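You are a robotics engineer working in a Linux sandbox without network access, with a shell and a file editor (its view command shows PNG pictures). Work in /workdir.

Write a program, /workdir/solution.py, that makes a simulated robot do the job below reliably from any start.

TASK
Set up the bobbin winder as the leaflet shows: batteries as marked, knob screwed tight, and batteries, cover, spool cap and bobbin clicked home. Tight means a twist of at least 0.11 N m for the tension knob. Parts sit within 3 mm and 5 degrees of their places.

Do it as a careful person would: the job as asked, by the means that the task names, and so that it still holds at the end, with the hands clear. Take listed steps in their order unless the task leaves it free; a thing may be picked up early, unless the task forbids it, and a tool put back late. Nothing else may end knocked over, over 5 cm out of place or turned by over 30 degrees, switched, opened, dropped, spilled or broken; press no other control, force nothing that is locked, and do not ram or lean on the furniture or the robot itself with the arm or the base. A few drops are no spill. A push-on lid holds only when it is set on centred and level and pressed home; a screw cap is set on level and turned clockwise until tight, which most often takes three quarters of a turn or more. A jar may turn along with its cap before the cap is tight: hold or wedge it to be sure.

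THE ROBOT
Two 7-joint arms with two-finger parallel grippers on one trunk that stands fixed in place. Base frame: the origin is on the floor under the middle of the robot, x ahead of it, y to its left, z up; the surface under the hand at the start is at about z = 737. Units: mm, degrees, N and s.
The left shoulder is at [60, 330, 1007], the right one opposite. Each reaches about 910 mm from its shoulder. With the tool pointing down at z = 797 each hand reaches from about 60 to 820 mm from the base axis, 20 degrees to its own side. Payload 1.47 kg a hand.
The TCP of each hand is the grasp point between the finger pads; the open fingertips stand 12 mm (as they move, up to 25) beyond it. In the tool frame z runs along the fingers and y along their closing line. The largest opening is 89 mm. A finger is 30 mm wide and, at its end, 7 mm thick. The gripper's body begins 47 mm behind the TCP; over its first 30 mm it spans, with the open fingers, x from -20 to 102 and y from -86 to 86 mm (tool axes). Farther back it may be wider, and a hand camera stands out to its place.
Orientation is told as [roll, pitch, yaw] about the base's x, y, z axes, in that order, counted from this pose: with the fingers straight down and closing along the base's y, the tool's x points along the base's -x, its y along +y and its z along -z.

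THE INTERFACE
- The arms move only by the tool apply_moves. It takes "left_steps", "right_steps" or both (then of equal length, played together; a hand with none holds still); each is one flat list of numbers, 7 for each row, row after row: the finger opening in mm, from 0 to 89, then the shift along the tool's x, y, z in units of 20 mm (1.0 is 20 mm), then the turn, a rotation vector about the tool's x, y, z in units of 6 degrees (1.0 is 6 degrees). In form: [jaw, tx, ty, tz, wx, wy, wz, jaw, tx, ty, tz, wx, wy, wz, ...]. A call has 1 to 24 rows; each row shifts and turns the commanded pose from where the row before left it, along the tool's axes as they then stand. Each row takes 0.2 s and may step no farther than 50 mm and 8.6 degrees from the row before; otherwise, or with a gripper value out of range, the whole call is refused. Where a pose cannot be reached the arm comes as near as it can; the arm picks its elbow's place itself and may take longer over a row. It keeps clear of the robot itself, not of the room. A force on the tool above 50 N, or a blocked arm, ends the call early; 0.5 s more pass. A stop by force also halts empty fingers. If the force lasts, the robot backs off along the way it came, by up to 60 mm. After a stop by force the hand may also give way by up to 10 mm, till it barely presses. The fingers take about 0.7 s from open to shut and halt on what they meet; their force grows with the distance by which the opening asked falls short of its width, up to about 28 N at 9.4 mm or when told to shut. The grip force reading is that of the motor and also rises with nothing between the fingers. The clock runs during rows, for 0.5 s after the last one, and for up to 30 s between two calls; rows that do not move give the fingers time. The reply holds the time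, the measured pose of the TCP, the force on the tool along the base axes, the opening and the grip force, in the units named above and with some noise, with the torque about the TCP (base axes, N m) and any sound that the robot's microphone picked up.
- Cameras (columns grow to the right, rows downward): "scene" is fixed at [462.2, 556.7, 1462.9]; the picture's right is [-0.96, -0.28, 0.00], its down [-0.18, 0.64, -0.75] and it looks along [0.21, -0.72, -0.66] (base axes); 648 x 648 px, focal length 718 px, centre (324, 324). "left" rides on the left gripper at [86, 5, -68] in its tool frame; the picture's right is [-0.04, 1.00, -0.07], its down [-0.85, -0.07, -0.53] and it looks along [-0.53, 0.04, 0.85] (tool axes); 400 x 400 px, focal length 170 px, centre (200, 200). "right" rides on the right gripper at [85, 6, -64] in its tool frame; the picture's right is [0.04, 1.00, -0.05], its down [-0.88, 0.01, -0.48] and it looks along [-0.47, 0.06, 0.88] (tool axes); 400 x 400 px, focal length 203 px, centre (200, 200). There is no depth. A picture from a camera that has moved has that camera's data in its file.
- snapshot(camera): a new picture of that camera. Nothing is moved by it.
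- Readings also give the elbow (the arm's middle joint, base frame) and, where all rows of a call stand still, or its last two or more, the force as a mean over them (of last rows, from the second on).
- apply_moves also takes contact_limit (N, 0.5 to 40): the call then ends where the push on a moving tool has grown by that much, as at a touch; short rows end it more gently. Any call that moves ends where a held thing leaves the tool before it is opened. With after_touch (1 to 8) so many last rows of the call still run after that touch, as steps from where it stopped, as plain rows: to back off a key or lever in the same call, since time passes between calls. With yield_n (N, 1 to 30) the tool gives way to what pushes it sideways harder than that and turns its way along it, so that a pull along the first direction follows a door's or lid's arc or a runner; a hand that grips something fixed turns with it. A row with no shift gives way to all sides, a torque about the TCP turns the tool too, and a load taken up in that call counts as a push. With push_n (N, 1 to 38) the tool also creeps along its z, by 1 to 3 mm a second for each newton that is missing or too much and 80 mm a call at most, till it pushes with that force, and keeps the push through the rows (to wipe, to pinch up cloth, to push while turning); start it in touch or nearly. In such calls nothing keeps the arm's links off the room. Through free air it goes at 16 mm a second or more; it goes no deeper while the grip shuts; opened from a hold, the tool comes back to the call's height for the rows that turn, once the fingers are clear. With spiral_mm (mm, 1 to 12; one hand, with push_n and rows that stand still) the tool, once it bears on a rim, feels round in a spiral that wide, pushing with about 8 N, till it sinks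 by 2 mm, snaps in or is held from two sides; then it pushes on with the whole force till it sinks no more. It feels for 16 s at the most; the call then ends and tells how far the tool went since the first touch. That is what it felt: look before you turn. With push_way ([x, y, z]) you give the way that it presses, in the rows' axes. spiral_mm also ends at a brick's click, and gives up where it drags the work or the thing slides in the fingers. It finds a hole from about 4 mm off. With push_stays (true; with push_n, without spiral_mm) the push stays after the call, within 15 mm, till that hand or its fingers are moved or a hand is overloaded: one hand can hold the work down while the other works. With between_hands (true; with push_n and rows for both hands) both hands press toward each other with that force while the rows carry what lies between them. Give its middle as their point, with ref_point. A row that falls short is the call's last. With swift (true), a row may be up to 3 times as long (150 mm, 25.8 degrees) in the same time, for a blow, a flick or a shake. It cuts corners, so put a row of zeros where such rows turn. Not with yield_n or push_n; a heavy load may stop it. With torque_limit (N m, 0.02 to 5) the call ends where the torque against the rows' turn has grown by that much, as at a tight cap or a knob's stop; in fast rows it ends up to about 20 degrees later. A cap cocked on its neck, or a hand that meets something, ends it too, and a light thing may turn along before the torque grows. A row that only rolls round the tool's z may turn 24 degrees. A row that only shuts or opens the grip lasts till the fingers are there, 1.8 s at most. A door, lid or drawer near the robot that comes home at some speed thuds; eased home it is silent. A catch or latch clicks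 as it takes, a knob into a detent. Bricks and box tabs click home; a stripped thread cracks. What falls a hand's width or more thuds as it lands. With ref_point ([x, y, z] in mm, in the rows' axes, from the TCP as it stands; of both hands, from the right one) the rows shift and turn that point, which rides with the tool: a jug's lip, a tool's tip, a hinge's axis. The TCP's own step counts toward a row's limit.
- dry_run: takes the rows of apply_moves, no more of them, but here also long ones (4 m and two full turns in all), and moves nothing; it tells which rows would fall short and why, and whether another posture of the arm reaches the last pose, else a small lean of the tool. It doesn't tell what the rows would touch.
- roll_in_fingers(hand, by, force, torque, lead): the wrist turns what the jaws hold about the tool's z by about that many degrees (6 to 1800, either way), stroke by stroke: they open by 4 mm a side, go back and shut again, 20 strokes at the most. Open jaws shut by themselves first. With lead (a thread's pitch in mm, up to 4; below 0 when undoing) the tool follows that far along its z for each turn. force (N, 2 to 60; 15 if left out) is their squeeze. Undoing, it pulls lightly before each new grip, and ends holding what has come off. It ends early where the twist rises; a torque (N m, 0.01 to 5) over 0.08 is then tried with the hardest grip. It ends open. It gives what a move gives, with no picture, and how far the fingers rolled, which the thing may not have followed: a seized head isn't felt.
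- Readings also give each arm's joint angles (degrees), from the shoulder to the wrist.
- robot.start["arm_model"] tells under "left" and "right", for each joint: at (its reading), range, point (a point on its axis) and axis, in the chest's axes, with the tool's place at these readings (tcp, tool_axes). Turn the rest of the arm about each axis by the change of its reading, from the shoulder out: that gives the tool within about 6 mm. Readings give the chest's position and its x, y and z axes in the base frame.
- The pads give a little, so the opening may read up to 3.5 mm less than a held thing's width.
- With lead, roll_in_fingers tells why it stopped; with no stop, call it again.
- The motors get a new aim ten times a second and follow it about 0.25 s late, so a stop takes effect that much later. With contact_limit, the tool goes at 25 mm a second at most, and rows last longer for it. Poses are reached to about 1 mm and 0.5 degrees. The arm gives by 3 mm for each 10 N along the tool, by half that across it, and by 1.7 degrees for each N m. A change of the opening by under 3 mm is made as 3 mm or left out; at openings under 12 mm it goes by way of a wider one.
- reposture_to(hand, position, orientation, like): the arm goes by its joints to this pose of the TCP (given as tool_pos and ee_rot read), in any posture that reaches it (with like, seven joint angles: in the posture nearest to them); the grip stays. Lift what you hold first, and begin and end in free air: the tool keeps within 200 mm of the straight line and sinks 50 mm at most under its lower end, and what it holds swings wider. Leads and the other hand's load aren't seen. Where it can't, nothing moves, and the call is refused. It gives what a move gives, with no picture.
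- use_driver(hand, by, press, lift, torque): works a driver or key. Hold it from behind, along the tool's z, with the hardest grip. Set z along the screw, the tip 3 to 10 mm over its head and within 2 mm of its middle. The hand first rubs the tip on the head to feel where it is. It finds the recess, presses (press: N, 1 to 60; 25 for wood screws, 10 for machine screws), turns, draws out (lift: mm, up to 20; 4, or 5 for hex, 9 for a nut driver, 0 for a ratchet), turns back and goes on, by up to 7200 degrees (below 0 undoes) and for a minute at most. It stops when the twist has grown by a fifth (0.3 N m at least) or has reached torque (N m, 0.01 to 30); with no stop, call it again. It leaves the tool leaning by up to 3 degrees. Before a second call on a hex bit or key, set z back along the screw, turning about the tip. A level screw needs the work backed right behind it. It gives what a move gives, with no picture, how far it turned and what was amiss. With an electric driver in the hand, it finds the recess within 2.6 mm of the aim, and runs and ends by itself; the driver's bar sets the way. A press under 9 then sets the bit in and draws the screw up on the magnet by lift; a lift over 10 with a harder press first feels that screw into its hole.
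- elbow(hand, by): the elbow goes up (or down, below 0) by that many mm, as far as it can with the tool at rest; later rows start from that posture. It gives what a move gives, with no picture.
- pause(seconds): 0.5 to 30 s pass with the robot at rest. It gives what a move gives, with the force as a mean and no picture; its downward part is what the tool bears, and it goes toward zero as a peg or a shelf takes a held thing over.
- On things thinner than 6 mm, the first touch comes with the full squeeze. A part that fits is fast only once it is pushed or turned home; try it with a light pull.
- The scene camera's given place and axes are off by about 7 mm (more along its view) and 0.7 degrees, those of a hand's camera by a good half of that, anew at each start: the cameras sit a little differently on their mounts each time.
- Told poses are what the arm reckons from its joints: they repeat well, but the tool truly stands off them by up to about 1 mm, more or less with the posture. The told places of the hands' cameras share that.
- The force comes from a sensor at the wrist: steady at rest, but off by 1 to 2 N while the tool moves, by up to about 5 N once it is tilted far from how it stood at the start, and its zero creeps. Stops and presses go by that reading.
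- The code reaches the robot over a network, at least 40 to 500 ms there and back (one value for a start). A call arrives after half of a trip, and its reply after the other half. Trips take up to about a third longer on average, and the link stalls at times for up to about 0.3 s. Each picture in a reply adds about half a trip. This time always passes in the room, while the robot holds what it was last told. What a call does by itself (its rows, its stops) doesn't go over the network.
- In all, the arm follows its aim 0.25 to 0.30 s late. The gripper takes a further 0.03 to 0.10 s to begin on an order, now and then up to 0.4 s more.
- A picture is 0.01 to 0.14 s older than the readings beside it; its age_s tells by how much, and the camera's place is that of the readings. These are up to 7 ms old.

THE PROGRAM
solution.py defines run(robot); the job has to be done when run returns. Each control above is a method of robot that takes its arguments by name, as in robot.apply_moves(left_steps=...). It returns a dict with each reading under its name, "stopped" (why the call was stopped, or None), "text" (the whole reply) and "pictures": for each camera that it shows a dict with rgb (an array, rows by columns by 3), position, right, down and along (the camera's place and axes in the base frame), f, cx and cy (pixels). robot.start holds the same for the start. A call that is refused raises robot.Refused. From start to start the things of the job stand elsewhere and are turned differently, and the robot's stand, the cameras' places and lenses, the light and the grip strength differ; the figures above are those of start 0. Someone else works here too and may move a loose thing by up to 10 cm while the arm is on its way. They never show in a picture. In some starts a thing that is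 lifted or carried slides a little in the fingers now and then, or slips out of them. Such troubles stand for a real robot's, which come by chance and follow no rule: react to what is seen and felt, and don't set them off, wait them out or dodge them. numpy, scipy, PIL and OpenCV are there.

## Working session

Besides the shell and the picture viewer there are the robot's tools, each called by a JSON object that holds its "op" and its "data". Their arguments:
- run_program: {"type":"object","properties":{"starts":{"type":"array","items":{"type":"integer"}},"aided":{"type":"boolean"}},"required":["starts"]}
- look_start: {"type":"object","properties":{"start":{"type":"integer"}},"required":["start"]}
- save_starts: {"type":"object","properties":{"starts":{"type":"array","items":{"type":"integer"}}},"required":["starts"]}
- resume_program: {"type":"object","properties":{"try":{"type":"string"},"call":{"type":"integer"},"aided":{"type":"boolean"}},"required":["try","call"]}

Start 0 reads:
t: 0.0
left_tool_pos: [457.3, 73.0, 1047.4]
left_ee_rot: [0.0, 0.0, 0.0]
left_wrist_force: [0.0, 0.0, 0.0]
left_moment: [0.0, 0.0, 0.0]
left_opening: 89.0
left_gripper_force: 0.0
left_joint angles: [25.0, -1.3, 7.7, 105.2, 0.2, 76.1, -147.2]
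left_elbow: [98.0, 303.9, 1300.9]
right_tool_pos: [370.1, -339.6, 1099.8]
right_ee_rot: [0.1, 0.0, 0.0]
right_wrist_force: [0.0, 0.0, 0.0]
right_moment: [0.0, 0.0, 0.0]
right_opening: 89.0
right_gripper_force: 0.1
right_joint angles: [-61.4, -45.5, 36.8, 122.8, 25.5, 95.8, 149.0]
right_elbow: [2.0, -157.0, 1241.9]
chest position: [-0.0, 0.2, 1007.0]
chest axes: [[1.0, -0.0005, 0.0], [0.0005, 1.0, 0.0], [0.0, 0.0, 1.0]]
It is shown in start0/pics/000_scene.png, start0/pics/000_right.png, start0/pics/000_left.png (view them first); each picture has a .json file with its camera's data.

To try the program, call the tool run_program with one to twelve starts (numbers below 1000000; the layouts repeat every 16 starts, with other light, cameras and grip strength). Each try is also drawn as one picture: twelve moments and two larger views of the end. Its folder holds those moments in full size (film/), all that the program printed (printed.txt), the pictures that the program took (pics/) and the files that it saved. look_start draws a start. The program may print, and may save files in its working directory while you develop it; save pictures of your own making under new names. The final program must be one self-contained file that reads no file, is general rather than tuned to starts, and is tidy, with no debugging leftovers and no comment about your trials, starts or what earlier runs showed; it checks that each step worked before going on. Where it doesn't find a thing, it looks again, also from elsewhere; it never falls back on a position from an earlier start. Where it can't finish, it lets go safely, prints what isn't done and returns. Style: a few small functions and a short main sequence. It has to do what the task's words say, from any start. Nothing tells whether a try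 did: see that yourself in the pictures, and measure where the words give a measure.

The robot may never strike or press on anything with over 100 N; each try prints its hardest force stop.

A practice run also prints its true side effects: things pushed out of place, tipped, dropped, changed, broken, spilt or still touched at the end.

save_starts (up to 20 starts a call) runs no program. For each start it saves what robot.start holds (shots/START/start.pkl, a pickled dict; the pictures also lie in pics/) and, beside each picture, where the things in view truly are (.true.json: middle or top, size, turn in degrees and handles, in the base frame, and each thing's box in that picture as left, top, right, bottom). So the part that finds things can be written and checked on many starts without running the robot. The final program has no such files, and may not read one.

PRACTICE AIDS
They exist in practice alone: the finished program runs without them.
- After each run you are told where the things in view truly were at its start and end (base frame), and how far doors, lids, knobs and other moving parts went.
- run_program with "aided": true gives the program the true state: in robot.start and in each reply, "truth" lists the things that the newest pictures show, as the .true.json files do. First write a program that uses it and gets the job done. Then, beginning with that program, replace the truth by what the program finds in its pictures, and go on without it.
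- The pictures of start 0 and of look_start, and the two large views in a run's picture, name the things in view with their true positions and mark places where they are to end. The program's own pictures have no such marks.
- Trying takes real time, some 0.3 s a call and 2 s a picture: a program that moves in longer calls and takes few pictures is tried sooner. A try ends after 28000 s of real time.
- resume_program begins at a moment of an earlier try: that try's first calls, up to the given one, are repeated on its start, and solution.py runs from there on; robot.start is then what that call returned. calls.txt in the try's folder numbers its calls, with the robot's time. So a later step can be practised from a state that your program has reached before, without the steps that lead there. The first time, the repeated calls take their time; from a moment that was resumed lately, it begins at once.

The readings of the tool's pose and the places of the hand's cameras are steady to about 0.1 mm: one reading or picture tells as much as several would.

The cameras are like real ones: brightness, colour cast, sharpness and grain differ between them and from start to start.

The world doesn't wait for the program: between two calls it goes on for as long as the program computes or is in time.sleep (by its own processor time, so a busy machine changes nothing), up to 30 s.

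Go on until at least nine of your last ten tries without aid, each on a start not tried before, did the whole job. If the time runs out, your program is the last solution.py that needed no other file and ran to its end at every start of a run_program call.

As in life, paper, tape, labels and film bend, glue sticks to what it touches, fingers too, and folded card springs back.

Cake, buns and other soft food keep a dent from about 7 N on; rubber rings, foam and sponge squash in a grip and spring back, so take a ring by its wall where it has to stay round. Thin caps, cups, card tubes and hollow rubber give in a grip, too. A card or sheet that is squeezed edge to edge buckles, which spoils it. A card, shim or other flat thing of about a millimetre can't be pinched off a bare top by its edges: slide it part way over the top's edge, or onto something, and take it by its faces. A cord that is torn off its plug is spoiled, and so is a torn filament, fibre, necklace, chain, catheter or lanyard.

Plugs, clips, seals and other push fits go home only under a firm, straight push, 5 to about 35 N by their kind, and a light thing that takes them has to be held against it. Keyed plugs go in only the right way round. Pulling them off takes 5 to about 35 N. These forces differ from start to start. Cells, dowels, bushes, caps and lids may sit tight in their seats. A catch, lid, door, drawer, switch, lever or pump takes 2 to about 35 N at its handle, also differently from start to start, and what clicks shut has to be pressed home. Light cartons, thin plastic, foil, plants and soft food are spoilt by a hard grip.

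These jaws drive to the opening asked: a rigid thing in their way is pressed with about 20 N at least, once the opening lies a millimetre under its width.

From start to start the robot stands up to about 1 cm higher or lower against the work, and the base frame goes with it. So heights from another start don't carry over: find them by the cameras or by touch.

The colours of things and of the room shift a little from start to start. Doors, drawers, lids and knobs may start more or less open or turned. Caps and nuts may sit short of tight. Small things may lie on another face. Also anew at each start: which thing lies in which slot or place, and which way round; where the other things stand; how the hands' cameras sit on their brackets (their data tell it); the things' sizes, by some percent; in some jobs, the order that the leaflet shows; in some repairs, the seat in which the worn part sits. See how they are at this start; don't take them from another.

```bash
cd /workdir; ls -laR . | head -50; cat start0/pics/*.json; nproc; free -g; python3 -c "import numpy, scipy, cv2; print(numpy.__version__, scipy.__version__, cv2.__version__)"; pip list 2>/dev/null
```

```text
.:
total 16
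drwxr-xr-x  4 agent agent 4096 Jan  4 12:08 .
drwxr-xr-x 22 root  root  4096 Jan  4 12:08 ..
drwxr-xr-x  2 agent agent 4096 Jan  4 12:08 pics
drwxr-xr-x  3 agent agent 4096 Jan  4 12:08 start0

./pics:
total 8
drwxr-xr-x 2 agent agent 4096 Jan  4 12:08 .
drwxr-xr-x 4 agent agent 4096 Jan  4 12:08 ..

./start0:
total 12
drwxr-xr-x 3 agent agent 4096 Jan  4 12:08 .
drwxr-xr-x 4 agent agent 4096 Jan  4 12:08 ..
drwxr-xr-x 2 agent agent 4096 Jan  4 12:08 pics

./start0/pics:
total 964
drwxr-xr-x 2 agent agent   4096 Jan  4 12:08 .
drwxr-xr-x 3 agent agent   4096 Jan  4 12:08 ..
-rw-r--r-- 1 agent agent    195 Jan  1  1970 000_left.json
-rw-r--r-- 1 agent agent 208730 Jan  1  1970 000_left.png
-rw-r--r-- 1 agent agent    195 Jan  1  1970 000_right.json
-rw-r--r-- 1 agent agent 246081 Jan  1  1970 000_right.png
-rw-r--r-- 1 agent agent    196 Jan  1  1970 000_scene.json
-rw-r--r-- 1 agent agent 507207 Jan  1  1970 000_scene.png
{"position": [371.4, 78.8, 1115.2], "right": [0.0369, 0.9971, 0.0661], "down": [0.8471, -0.0662, 0.5272], "along": [0.5301, 0.0366, -0.8472], "f": 170.5, "cx": 200.0, "cy": 200.0, "age_s": 0.113}{"position": [284.6, -334.9, 1163.2], "right": [-0.0411, 0.998, 0.0478], "down": [0.8794, 0.0134, 0.476], "along": [0.4744, 0.0616, -0.8781], "f": 203.3, "cx": 200.0, "cy": 200.0, "age_s": 0.116}{"position": [462.2, 556.7, 1462.9], "right": [-0.9602, -0.2791, 0.0], "down": [-0.1849, 0.636, -0.7492], "along": [0.2091, -0.7194, -0.6623], "f": 717.9, "cx": 324.0, "cy": 324.0, "age_s": 0.128}2
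               total        used        free      shared  buff/cache   available
Mem:               3           0           3           0           0           3
Swap:              0           0           0
2.3.5 1.16.1 4.12.0
```

View /workdir/start0/pics/000_scene.png

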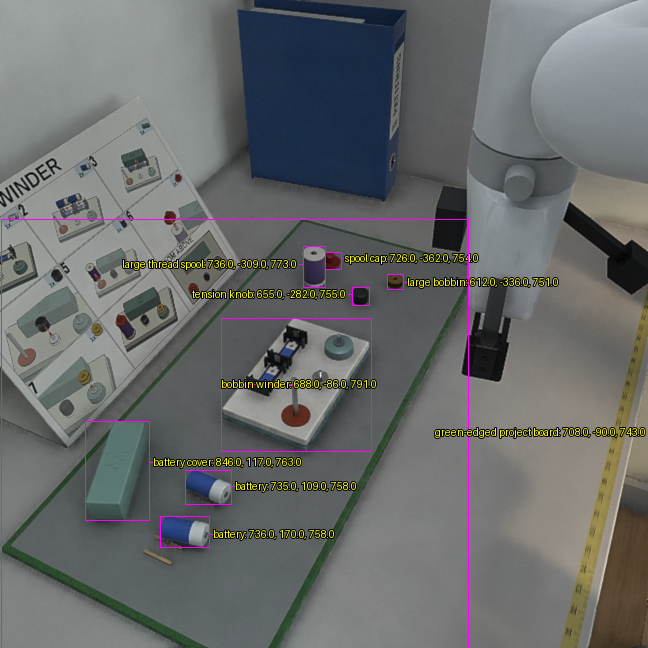

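View /workdir/start0/pics/000_right.png

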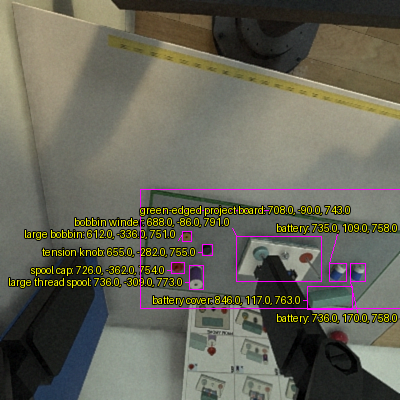

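View /workdir/start0/pics/000_left.png

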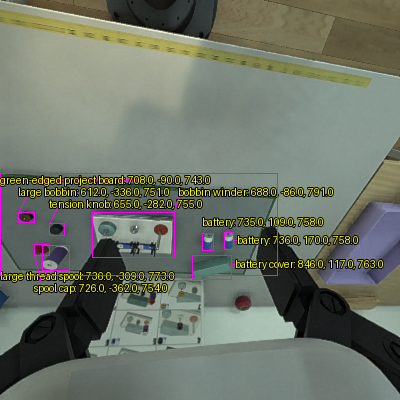

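{"op": "save_starts", "data": {"starts": [0,1,2,3,4,5,6,7,8,9,10,11,12,13,14,15]}}

```text
shots/0: start.pkl, pics/000_scene.true.json, pics/000_right.true.json, pics/000_left.true.json
shots/1: start.pkl, pics/000_scene.true.json, pics/000_right.true.json, pics/000_left.true.json
shots/2: start.pkl, pics/000_scene.true.json, pics/000_right.true.json, pics/000_left.true.json
shots/3: start.pkl, pics/000_scene.true.json, pics/000_right.true.json, pics/000_left.true.json
shots/4: start.pkl, pics/000_scene.true.json, pics/000_right.true.json, pics/000_left.true.json
shots/5: start.pkl, pics/000_scene.true.json, pics/000_right.true.json, pics/000_left.true.json
shots/6: start.pkl, pics/000_scene.true.json, pics/000_right.true.json, pics/000_left.true.json
shots/7: start.pkl, pics/000_scene.true.json, pics/000_right.true.json, pics/000_left.true.json
shots/8: start.pkl, pics/000_scene.true.json, pics/000_right.true.json, pics/000_left.true.json
shots/9: start.pkl, pics/000_scene.true.json, pics/000_right.true.json, pics/000_left.true.json
shots/10: start.pkl, pics/000_scene.true.json, pics/000_right.true.json, pics/000_left.true.json
shots/11: start.pkl, pics/000_scene.true.json, pics/000_right.true.json, pics/000_left.true.json
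shots/12: start.pkl, pics/000_scene.true.json, pics/000_right.true.json, pics/000_left.true.json
shots/13: start.pkl, pics/000_scene.true.json, pics/000_right.true.json, pics/000_left.true.json
shots/14: start.pkl, pics/000_scene.true.json, pics/000_right.true.json, pics/000_left.true.json
shots/15: start.pkl, pics/000_scene.true.json, pics/000_right.true.json, pics/000_left.true.json
```

```bash
cd /workdir; ls shots/0 shots/0/pics; cat shots/0/pics/000_scene.true.json; echo; python3 -c "
import pickle
d=pickle.load(open('shots/0/start.pkl','rb'))
for k,v in d.items():
    if k!='pictures': print(k, ':', v)
print({k:{a:(b.shape if a=='rgb' else b) for a,b in v.items()} for k,v in d['pictures'].items()})
"
python3 -c "
from PIL import Image
for j in range(4):
    im=Image.new('RGB',(1296,1296))
    for i in range(4):
        im.paste(Image.open(f'shots/{j*4+i}/pics/000_scene.png'),((i%2)*648,(i//2)*648))
    im.save(f'pics/m{j}.png')
"
```

```text
shots/0:
pics
start.pkl

shots/0/pics:
000_left.json
000_left.png
000_left.true.json
000_right.json
000_right.png
000_right.true.json
000_scene.json
000_scene.png
000_scene.true.json
{"time_s": 0.0, "things": [{"name": "large thread spool", "centre": [736.0, -309.0, 773.0], "size": [35.0, 33.0, 54.0], "yaw": -158.0, "tilt": 0, "foot_top_z": [746.0, 799.0], "box": [303, 246, 325, 287]}, {"name": "battery", "centre": [735.0, 109.0, 758.0], "size": [49.0, 25.0, 25.0], "yaw": 171.0, "tilt": 7, "foot_top_z": [744.0, 772.0], "box": [185, 470, 231, 504]}, {"name": "battery", "centre": [736.0, 170.0, 758.0], "size": [49.0, 25.0, 25.0], "yaw": -176.0, "tilt": 6, "foot_top_z": [745.0, 772.0], "box": [160, 516, 209, 547]}, {"name": "battery cover", "centre": [846.0, 117.0, 763.0], "size": [119.0, 40.0, 34.0], "yaw": 104.0, "tilt": 0, "foot_top_z":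 [746.0, 779.0], "box": [85, 421, 149, 520]}, {"name": "tension knob", "centre": [655.0, -282.0, 755.0], "size": [25.0, 25.0, 18.0], "yaw": 18.0, "tilt": 0, "foot_top_z": [746.0, 763.0], "box": [352, 287, 369, 305]}, {"name": "spool cap", "centre": [726.0, -362.0, 754.0], "size": [37.0, 37.0, 17.0], "yaw": 96.0, "tilt": 0, "foot_top_z": [746.0, 763.0], "box": [325, 252, 341, 269]}, {"name": "large bobbin", "centre": [612.0, -336.0, 751.0], "size": [25.0, 24.0, 11.0], "yaw": -119.0, "tilt": 0, "foot_top_z": [746.0, 757.0], "box": [387, 274, 403, 289]}, {"name": "bobbin winder", "centre": [688.0, -86.0, 791.0], "size": [199.0, 125.0, 91.0], "yaw": -99.0, "tilt": 0, "foot_top_z": [746.0, 837.0], "box": [221, 318, 371, 451]}, {"name": "green-edged project board", "centre": [708.0, -90.0, 743.0], "size": [719.0, 324.0, 12.0], "yaw": -99.0, "tilt": 0, "foot_top_z": [737.0, 749.0], "box": [1, 219, 468, 648]}]}
stopped : None
text : t: 0.0
left_tool_pos: [457.3, 73.0, 1047.4]
left_ee_rot: [0.0, 0.0, 0.0]
left_wrist_force: [0.0, 0.0, 0.0]
left_moment: [0.0, 0.0, 0.0]
left_opening: 89.0
left_gripper_force: 0.0
left_joint angles: [25.0, -1.3, 7.7, 105.2, 0.2, 76.1, -147.2]
left_elbow: [98.0, 303.9, 1300.9]
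right_tool_pos: [370.1, -339.6, 1099.8]
right_ee_rot: [0.1, 0.0, 0.0]
right_wrist_force: [0.0, 0.0, 0.0]
right_moment: [0.0, 0.0, 0.0]
right_opening: 89.0
right_gripper_force: 0.1
right_joint angles: [-61.4, -45.5, 36.8, 122.8, 25.5, 95.8, 149.0]
right_elbow: [2.0, -157.0, 1241.9]
chest position: [-0.0, 0.2, 1007.0]
chest axes: [[1.0, -0.0005, 0.0], [0.0005, 1.0, 0.0], [0.0, 0.0, 1.0]]
t : 0.0
left_tool_pos : [457.3, 73.0, 1047.4]
left_ee_rot : [0.0, 0.0, 0.0]
left_wrist_force : [0.0, 0.0, 0.0]
left_moment : [0.0, 0.0, 0.0]
left_opening : 89.0
left_gripper_force : 0.0
left_joint angles : [25.0, -1.3, 7.7, 105.2, 0.2, 76.1, -147.2]
left_elbow : [98.0, 303.9, 1300.9]
right_tool_pos : [370.1, -339.6, 1099.8]
right_ee_rot : [0.1, 0.0, 0.0]
right_wrist_force : [0.0, 0.0, 0.0]
right_moment : [0.0, 0.0, 0.0]
right_opening : 89.0
right_gripper_force : 0.1
right_joint angles : [-61.4, -45.5, 36.8, 122.8, 25.5, 95.8, 149.0]
right_elbow : [2.0, -157.0, 1241.9]
chest position : [-0.0, 0.2, 1007.0]
chest axes : [[1.0, -0.0005, 0.0], [0.0005, 1.0, 0.0], [0.0, 0.0, 1.0]]
arm_model : {'left': {'at': [25.04, -1.3, 7.73, 105.16, 0.2, 76.13, -147.21], 'range': [[-175.0, 175.0], [-116.0, 118.0], [-175.0, 175.0], [-3.0, 181.0], [-175.0, 175.0], [-95.0, 178.0], [-175.0, 175.0]], 'point': [[60.0, 330.0, 0.0], [60.0, 330.0, 0.0], [54.0, 332.8, 292.9], [98.1, 304.4, 294.1], [393.3, 114.4, 287.2], [393.3, 114.4, 287.2], [457.2, 73.3, 190.2]], 'axis': [[0.0, 0.0, -1.0], [0.4233, 0.906, 0.0], [0.0206, -0.0096, -0.9997], [0.5412, 0.8409, 0.0031], [-0.8167, 0.5248, 0.2397], [0.5405, 0.8413, -0.0003], [0.0001, 0.0002, 1.0]], 'slides': [False, False, False, False, False, False, False], 'tcp': [457.2, 73.3, 40.4], 'tool_axes': [[-1.0, -0.0011, 0.0001], [-0.0011, 1.0, -0.0002], [-0.0001, -0.0002, -1.0]]},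 'right': {'at': [-61.43, -45.5, 36.81, 122.76, 25.51, 95.83, 149.03], 'range': [[-175.0, 175.0], [-116.0, 118.0], [-175.0, 175.0], [-3.0, 181.0], [-175.0, 175.0], [-95.0, 178.0], [-175.0, 175.0]], 'point': [[60.0, -330.0, 0.0], [60.0, -330.0, 0.0], [-39.9, -146.5, 205.4], [1.8, -157.3, 235.3], [305.0, -300.6, 339.5], [305.0, -300.6, 339.5], [370.1, -339.6, 242.5]], 'axis': [[0.0, 0.0, 1.0], [0.8782, 0.4782, 0.0], [-0.3411, 0.6264, 0.7009], [0.5023, 0.7517, -0.4274], [0.8528, -0.5124, 0.1009], [0.515, 0.8572, 0.0013], [0.0001, 0.0014, -1.0]], 'slides': [False, False, False, False, False, False, False], 'tcp': [370.1, -339.4, 92.7], 'tool_axes': [[-1.0, 0.0004, -0.0001], [0.0004, 1.0, 0.0014], [0.0001, 0.0014, -1.0]]}}
{'scene': {'position': array([ 462.2,  556.7, 1462.9]), 'right': array([-0.9602, -0.2791,  0.    ]), 'down': array([-0.1849,  0.636 , -0.7492]), 'along': array([ 0.2091, -0.7194, -0.6623]), 'f': 717.9, 'cx': 324.0, 'cy': 324.0, 'age_s': 0.128, 'rgb': (648, 648, 3)}, 'right': {'position': array([ 284.6, -334.9, 1163.2]), 'right': array([-0.0411,  0.998 ,  0.0478]), 'down': array([0.8794, 0.0134, 0.476 ]), 'along': array([ 0.4744,  0.0616, -0.8781]), 'f': 203.3, 'cx': 200.0, 'cy': 200.0, 'age_s': 0.116, 'rgb': (400, 400, 3)}, 'left': {'position': array([ 371.4,   78.8, 1115.2]), 'right': array([0.0369, 0.9971, 0.0661]), 'down': array([ 0.8471, -0.0662,  0.5272]), 'along': array([ 0.5301,  0.0366, -0.8472]), 'f': 170.5, 'cx': 200.0, 'cy': 200.0, 'age_s': 0.113, 'rgb': (400, 400, 3)}}
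```

View /workdir/pics/m0.png

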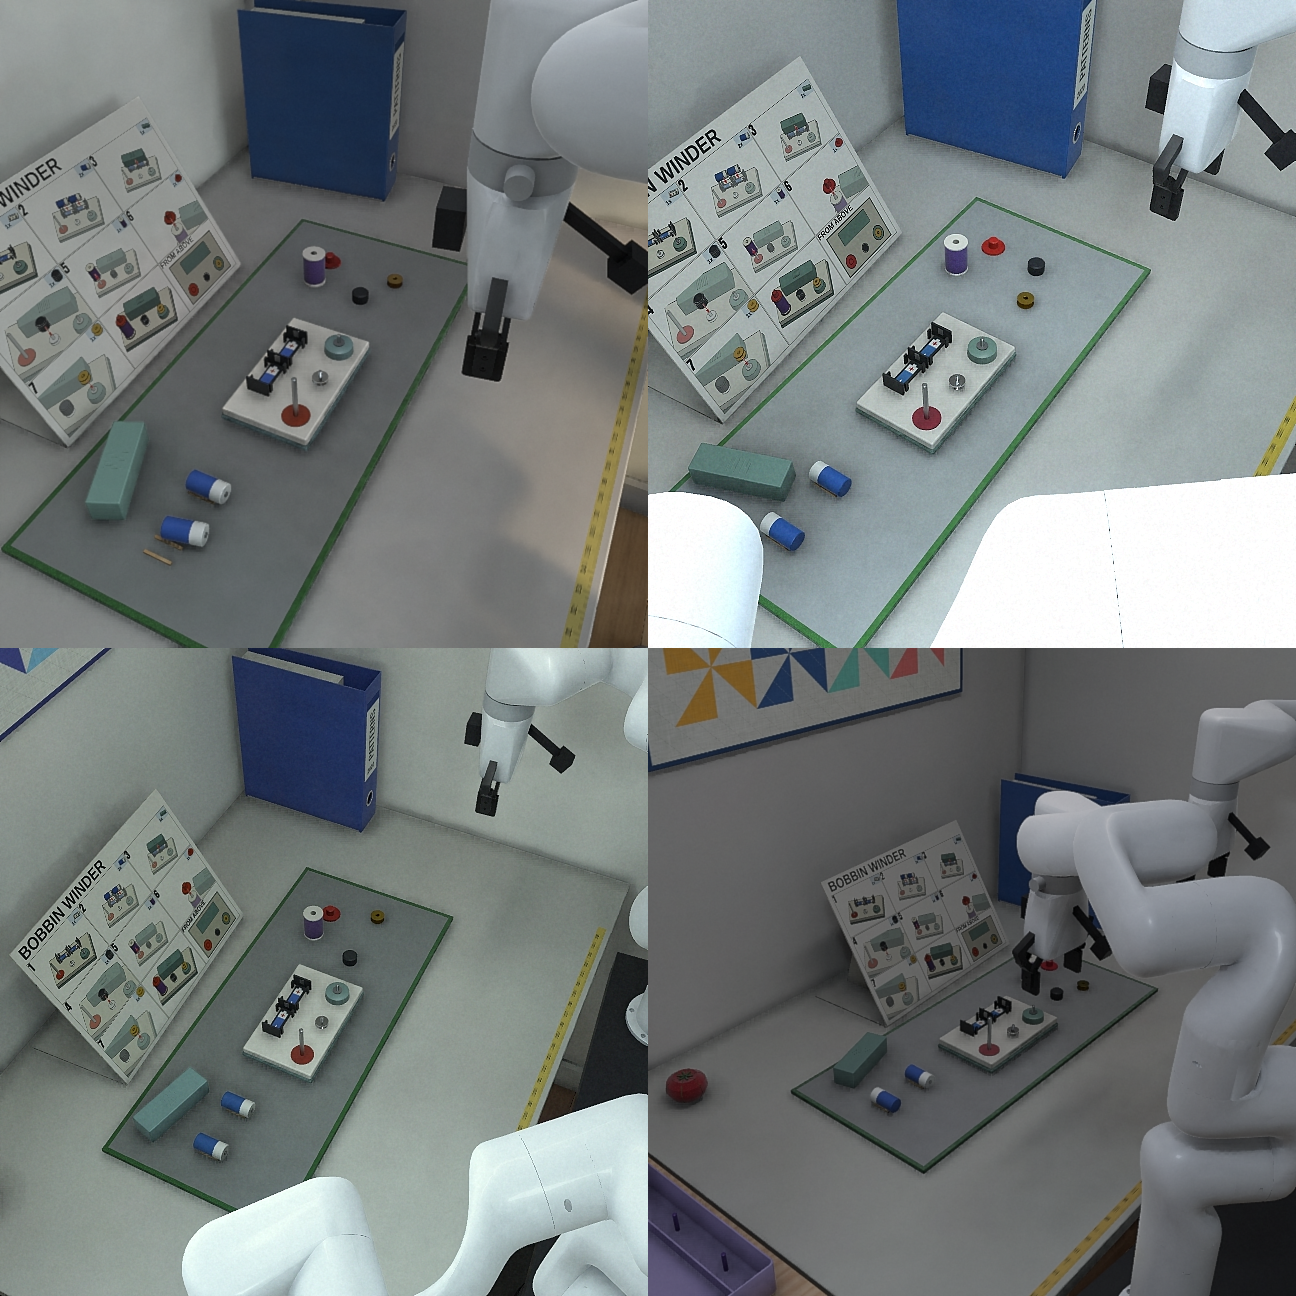

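View /workdir/pics/m1.png

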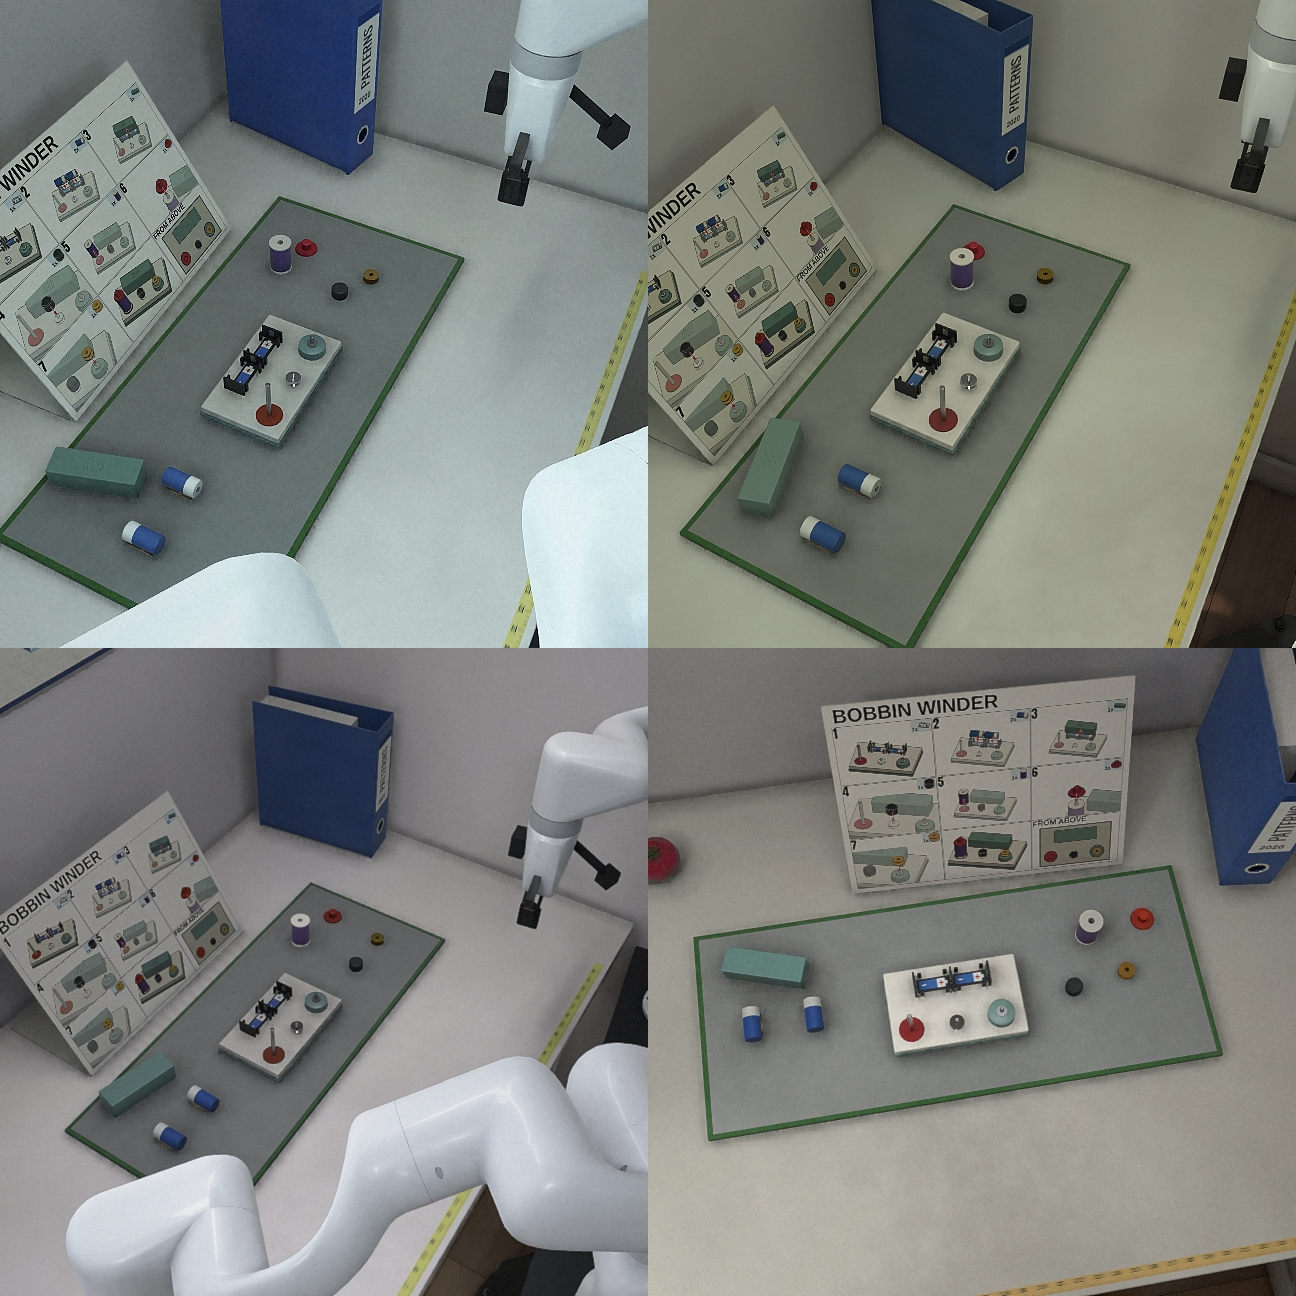

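View /workdir/pics/m2.png

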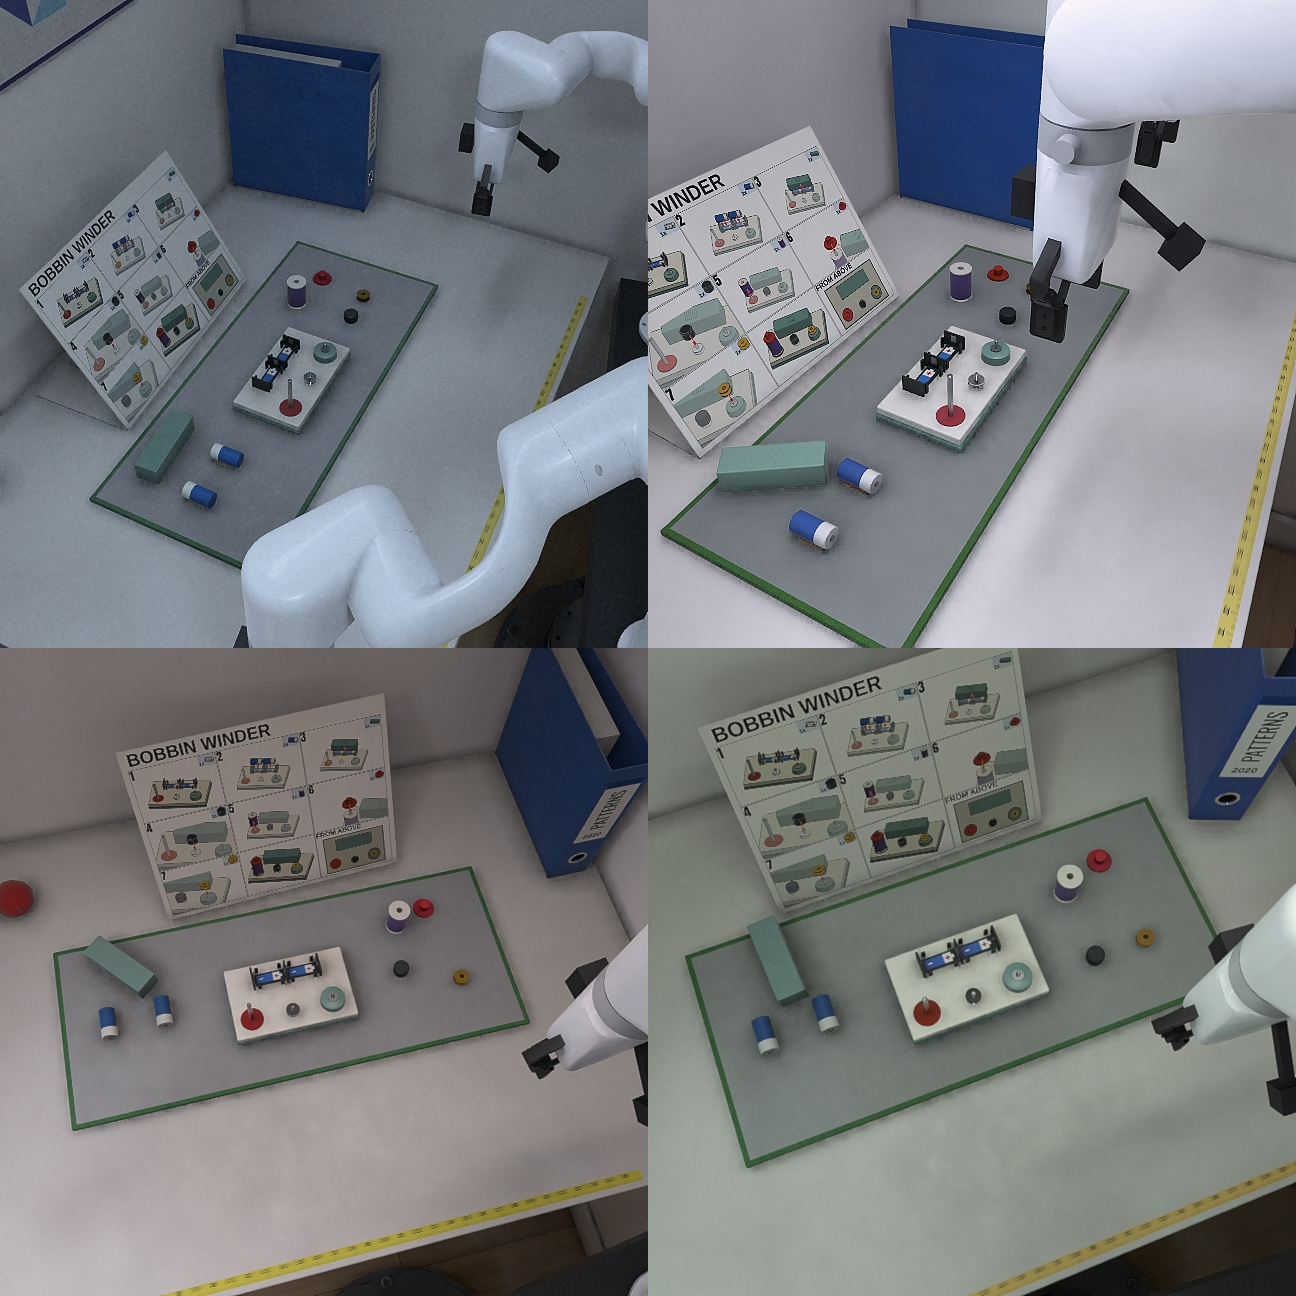

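View /workdir/pics/m3.png

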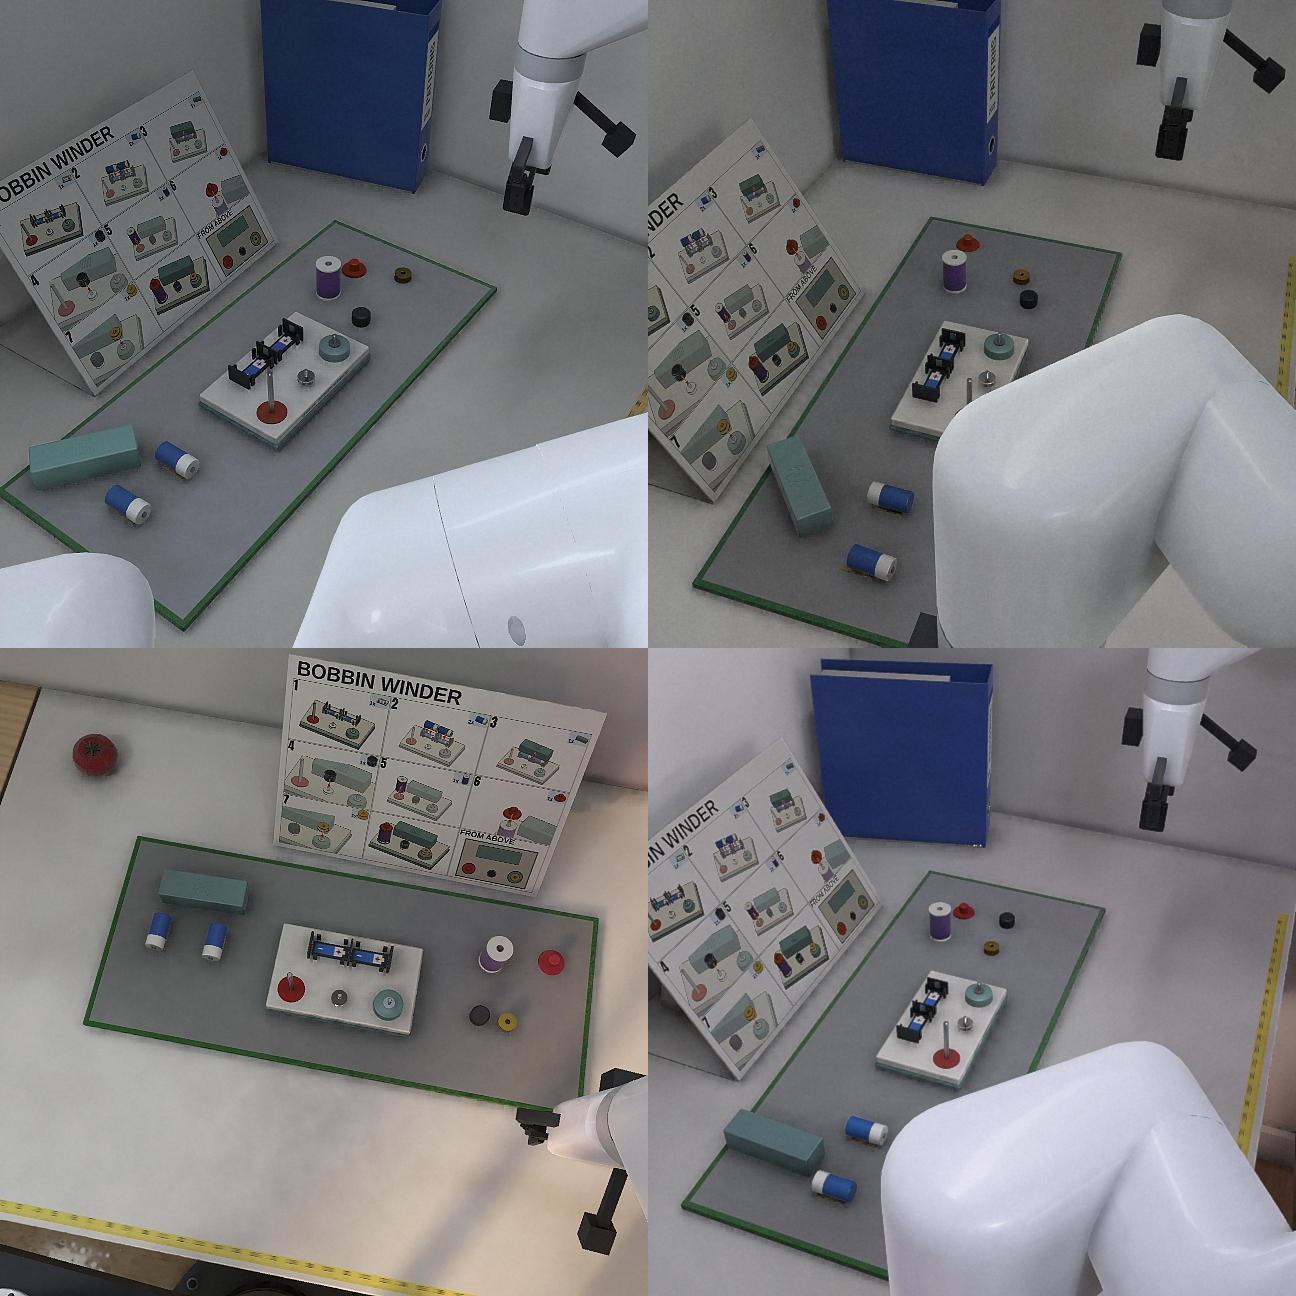

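```bash
cd /workdir; python3 -c "
import json,pickle
for s in range(16):
    T={}
    L=[]
    for c in ['scene','left','right']:
        for t in json.load(open(f'shots/{s}/pics/000_{c}.true.json'))['things']:
            k=(t['name'],tuple(t['centre']))
            T[k]=t
    d=pickle.load(open(f'shots/{s}/start.pkl','rb'))
    print(s, d['left_tool_pos'], d['right_tool_pos'], d['pictures']['left']['f'], d['pictures']['right']['f'],d['pictures']['scene']['f'],d['pictures']['scene']['position'])
    for k in sorted(T):
        t=T[k]; print('   ',t['name'][:14],*[int(x) for x in t['centre']],'|',*[int(x) for x in t['size']],'|',int(t['yaw']),t['tilt'],*[int(x) for x in t['foot_top_z']], end=';')
    print()
"
```

```text
0 [457.3, 73.0, 1047.4] [370.1, -339.6, 1099.8] 170.5 203.3 717.9 [ 462.2  556.7 1462.9]
    battery 735 109 758 | 49 25 25 | 171 7 744 772;    battery 736 170 758 | 49 25 25 | -176 6 745 772;    battery cover 846 117 763 | 119 40 34 | 104 0 746 779;    bobbin winder 688 -86 791 | 199 125 91 | -99 0 746 837;    green-edged pr 708 -90 743 | 719 324 12 | -99 0 737 749;    large bobbin 612 -336 751 | 25 24 11 | -119 0 746 757;    large thread s 736 -309 773 | 35 33 54 | -158 0 746 799;    spool cap 726 -362 754 | 37 37 17 | 96 0 746 763;    tension knob 655 -282 755 | 25 25 18 | 18 0 746 763;
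1 [385.5, 563.4, 1082.2] [416.3, -202.7, 1049.4] 183.1 206.4 890.2 [ 147.5  550.4 1649.4]
    battery 625 269 759 | 48 24 24 | 3 1 747 771;    battery 629 186 759 | 48 24 24 | 3 1 747 771;    battery cover 716 242 763 | 116 39 33 | 23 0 747 780;    bobbin winder 620 -11 791 | 195 122 89 | -87 0 747 836;    case 593 739 766 | 205 305 56 | -87 0 738 794;    green-edged pr 638 -10 744 | 704 306 12 | -87 0 738 750;    large bobbin 611 -202 752 | 24 23 10 | -126 0 747 757;    large thread s 734 -202 773 | 34 33 52 | 47 0 747 799;    orange thread  386 704 757 | 37 36 37 | -87 0 738 775;    spool cap 716 -271 755 | 36 36 16 | 65 0 747 763;    tension knob 636 -267 755 | 25 25 17 | -127 0 747 764;
2 [412.1, 519.5, 1054.3] [427.3, -402.0, 1085.7] 184.6 173.3 890.2 [ 237.5  737.5 1988.9]
    battery 664 100 752 | 51 26 26 | 176 0 739 766;    battery 670 184 752 | 51 26 26 | 176 0 739 766;    battery cover 762 142 757 | 125 42 36 | -109 0 739 775;    case 691 654 756 | 228 292 52 | -94 0 730 782;    large bobbin 603 -377 745 | 26 25 11 | -108 0 739 750;    large thread s 701 -297 767 | 37 35 57 | -165 0 739 796;    orange thread  482 643 749 | 37 35 37 | -94 0 730 767;    spool cap 691 -355 748 | 39 39 18 | 162 0 739 757;    tension knob 613 -259 748 | 27 27 19 | 86 0 739 758;
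3 [445.4, 124.4, 1010.0] [410.2, -214.6, 1076.9] 190.9 174.6 890.2 [-308.7 1047.4 1686.4]
    battery 633 313 765 | 50 26 26 | 6 1 752 778;    battery 641 229 765 | 50 26 26 | -174 4 751 779;    battery cover 747 274 769 | 122 41 35 | -68 0 752 787;    bobbin winder 642 30 799 | 205 128 94 | -84 0 752 846;    green-edged pr 660 32 749 | 712 307 11 | -84 0 744 755;    large bobbin 650 -227 758 | 25 24 11 | 72 0 752 763;    large thread s 747 -170 780 | 36 34 55 | 9 0 752 807;    spool cap 757 -244 761 | 38 38 17 | 87 0 752 769;    tension knob 662 -159 761 | 26 26 18 | -59 0 752 770;
4 [458.4, 658.3, 1078.6] [421.7, -190.3, 1007.1] 198.4 172.7 890.2 [ 332.9  714.  1674.1]
    battery 702 223 752 | 46 24 24 | 175 3 740 764;    battery 709 306 752 | 46 24 24 | -5 1 740 764;    battery cover 803 251 756 | 112 37 32 | 12 0 740 772;    bobbin winder 664 32 783 | 188 118 86 | -95 0 740 826;    green-edged pr 684 30 737 | 699 322 12 | -95 0 731 743;    large bobbin 608 -206 745 | 23 22 10 | -135 0 740 750;    large thread s 743 -180 766 | 33 32 51 | 168 0 740 791;    orange thread  534 772 749 | 35 33 35 | -95 0 731 767;    spool cap 723 -231 748 | 35 35 16 | 100 0 740 756;    tension knob 640 -157 749 | 24 24 17 | -26 0 740 757;
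5 [483.4, 625.2, 1025.2] [388.8, -251.3, 1073.3] 195.2 199.3 850.2 [ 429.6  675.9 1711.3]
    battery 755 165 768 | 52 26 26 | 172 3 754 782;    battery 767 249 768 | 52 26 26 | -8 1 755 782;    battery cover 869 185 773 | 125 42 36 | -80 0 755 791;    case 821 713 771 | 202 307 48 | -98 0 747 795;    large bobbin 638 -282 761 | 26 25 11 | -62 0 755 766;    large thread s 760 -230 783 | 37 35 57 | -113 0 755 812;    orange thread  611 717 764 | 34 33 34 | -98 0 747 781;    spool cap 766 -302 764 | 39 39 18 | 76 0 755 773;    tension knob 661 -207 764 | 27 27 19 | 58 0 755 774;
6 [474.0, 638.2, 1009.8] [328.2, -213.2, 992.4] 173.9 198.1 890.2 [ 189.1  872.4 1924.7]
    battery 714 196 754 | 49 25 25 | -9 0 741 766;    battery 725 279 754 | 49 25 25 | -7 1 741 766;    battery cover 821 219 758 | 119 40 34 | 68 0 741 775;    case 775 748 758 | 227 282 52 | -97 0 732 785;    large bobbin 608 -265 746 | 25 24 11 | -20 0 741 752;    large thread s 739 -205 768 | 35 34 54 | 166 0 741 795;    orange thread  566 749 750 | 35 34 35 | -97 0 732 768;    spool cap 712 -291 749 | 37 37 17 | -61 0 741 758;    tension knob 617 -185 750 | 25 25 18 | -142 0 741 759;
7 [397.7, 545.5, 1062.1] [235.0, -566.0, 1069.7] 175.6 215.2 890.2 [ 255.5   10.4 1993. ]
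    battery 655 241 769 | 48 25 25 | 1 2 756 782;    battery 656 153 769 | 48 25 25 | 1 2 756 782;    battery cover 736 213 773 | 118 39 33 | -107 0 756 790;    case 640 699 773 | 215 304 51 | -89 0 748 799;    large bobbin 654 -309 762 | 25 23 11 | 3 0 756 767;    large thread s 722 -263 783 | 35 33 53 | 56 0 756 810;    orange thread  432 672 766 | 36 34 36 | -89 0 748 784;    spool cap 734 -352 765 | 37 37 17 | 122 0 756 773;    tension knob 640 -227 765 | 25 25 17 | 174 0 756 774;
8 [476.0, 635.8, 1011.7] [438.7, -305.5, 999.1] 176.7 201.4 890.2 [ 343.4  981.  1905.8]
    battery 747 181 753 | 51 26 26 | -8 0 740 766;    battery 760 264 753 | 51 26 26 | -10 0 740 766;    battery cover 847 195 757 | 123 41 35 | -95 0 740 774;    large bobbin 637 -259 745 | 26 24 11 | 14 0 740 751;    large thread s 754 -207 767 | 36 35 56 | 102 0 740 795;    orange thread  616 737 750 | 38 36 38 | -99 0 731 769;    spool cap 728 -288 748 | 38 38 17 | -179 0 740 757;    tension knob 643 -194 749 | 26 26 18 | -21 0 740 758;
9 [458.5, 60.0, 1018.5] [483.2, -349.5, 1019.4] 176.5 176.3 678.9 [ 309.4  561.5 1373.4]
    battery 658 154 757 | 50 26 26 | 177 1 744 771;    battery 659 239 757 | 50 26 26 | 180 3 743 771;    battery cover 754 191 762 | 122 41 35 | 33 0 744 779;    bobbin winder 637 -44 791 | 204 128 94 | -90 0 744 838;    green-edged pr 657 -44 741 | 713 312 11 | -90 0 736 747;    large bobbin 637 -318 750 | 25 24 11 | 114 0 744 755;    large thread s 738 -248 772 | 36 34 55 | -141 0 744 799;    spool cap 711 -334 753 | 38 38 17 | 106 0 744 761;    tension knob 642 -225 753 | 26 26 18 | -17 0 744 762;
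10 [379.3, 571.6, 1073.2] [401.8, -229.0, 1092.8] 205.7 187.7 710.9 [ 294.7  117.3 1836.3]
    battery 745 211 751 | 50 25 25 | 173 8 737 765;    battery 756 299 751 | 50 25 25 | 173 8 737 765;    battery cover 844 254 756 | 121 40 34 | -146 0 739 773;    large bobbin 631 -272 744 | 25 24 11 | -93 0 739 749;    large thread s 763 -209 766 | 36 34 55 | 70 0 739 793;    orange thread  593 752 748 | 36 35 36 | -97 0 730 767;    spool cap 775 -268 747 | 38 38 17 | -176 0 739 756;    tension knob 680 -183 747 | 26 26 18 | -67 0 739 756;
11 [459.3, 657.0, 1053.3] [429.2, -172.3, 1072.0] 183.1 195.5 813.0 [ 304.8  126.8 1846.7]
    battery 636 318 753 | 51 26 26 | -175 3 740 767;    battery 643 232 753 | 51 26 26 | -175 3 740 767;    battery cover 737 278 758 | 123 41 35 | -171 0 740 775;    bobbin winder 640 27 788 | 206 130 95 | -85 0 740 835;    case 590 776 758 | 232 297 52 | -85 0 732 784;    large bobbin 627 -239 746 | 26 24 11 | -154 0 740 752;    large thread s 730 -153 768 | 36 35 56 | -126 0 740 796;    orange thread  384 734 750 | 36 35 36 | -85 0 732 768;    spool cap 764 -217 749 | 38 38 17 | 139 0 740 758;    tension knob 620 -160 750 | 26 26 18 | -84 0 740 759;
12 [516.3, 571.7, 1010.3] [441.5, -300.5, 1021.5] 208.4 202.1 890.2 [ 272.8  644.5 1614.6]
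    battery 740 77 762 | 52 27 27 | 169 0 748 775;    battery 756 159 762 | 52 27 27 | 170 0 748 775;    battery cover 843 123 766 | 127 42 36 | 42 0 748 784;    bobbin winder 683 -110 797 | 213 133 97 | -101 0 748 846;    case 840 623 767 | 233 302 54 | -101 0 740 793;    green-edged pr 701 -114 745 | 701 304 11 | -101 0 740 751;    large bobbin 621 -389 754 | 26 25 11 | -75 0 748 760;    large thread s 711 -307 777 | 38 36 57 | 19 0 748 806;    orange thread  631 640 757 | 34 32 34 | -101 0 740 773;    spool cap 698 -376 757 | 40 40 18 | 26 0 748 766;    tension knob 641 -268 758 | 27 27 19 | 132 0 748 767;
13 [396.6, 547.3, 1052.4] [399.6, -233.2, 1055.0] 201.1 209.5 888.4 [ 358.5  759.6 1568.6]
    battery 618 256 754 | 50 26 26 | 175 1 741 767;    battery 631 168 754 | 50 26 26 | -1 2 741 767;    battery cover 737 185 759 | 121 41 34 | 132 0 741 776;    bobbin winder 607 -37 788 | 204 128 93 | -91 0 741 835;    case 634 713 761 | 232 291 55 | -91 0 733 788;    green-edged pr 627 -37 739 | 736 321 11 | -91 0 733 744;    large bobbin 592 -287 747 | 25 24 11 | -135 0 741 752;    large thread s 684 -242 769 | 36 34 55 | -154 0 741 796;    orange thread  425 693 750 | 34 32 34 | -91 0 733 767;    spool cap 696 -350 750 | 38 38 17 | -62 0 741 759;    tension knob 567 -235 750 | 26 26 18 | -74 0 741 759;
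14 [378.2, 572.8, 1065.1] [452.7, -283.4, 1019.6] 173.2 170.6 761.2 [ 318.5  -32.6 1826.1]
    battery 645 297 756 | 53 27 27 | -177 1 743 770;    battery 650 211 756 | 53 27 27 | -177 2 742 771;    battery cover 723 247 761 | 129 43 37 | 95 0 743 779;    bobbin winder 643 7 792 | 216 136 99 | -87 0 743 842;    case 608 757 762 | 231 280 55 | -87 0 734 789;    large bobbin 639 -237 749 | 27 26 12 | -57 0 743 755;    large thread s 729 -199 772 | 38 36 58 | 4 0 743 801;    orange thread  402 720 752 | 35 33 35 | -87 0 734 769;    spool cap 749 -287 752 | 40 40 18 | 36 0 743 761;    tension knob 639 -196 752 | 28 28 19 | 85 0 743 762;
15 [411.3, 522.4, 1033.5] [418.1, -331.9, 1010.5] 192.6 174.0 890.2 [ 356.2  719.9 1578.9]
    battery 668 106 765 | 46 24 24 | 177 5 752 778;    battery 673 191 765 | 46 24 24 | -3 2 752 777;    battery cover 762 158 769 | 113 38 32 | 174 0 753 785;    bobbin winder 637 -91 796 | 189 119 87 | -93 0 753 839;    case 691 657 770 | 223 290 52 | -93 0 744 796;    green-edged pr 655 -93 750 | 716 303 12 | -93 0 744 756;    large bobbin 625 -281 758 | 24 22 10 | -160 0 753 763;    large thread s 710 -294 778 | 33 32 51 | -143 0 753 804;    orange thread  482 644 762 | 36 34 36 | -93 0 744 780;    spool cap 694 -361 761 | 35 35 16 | -52 0 753 769;    tension knob 620 -352 761 | 24 24 17 | 84 0 753 770;
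```

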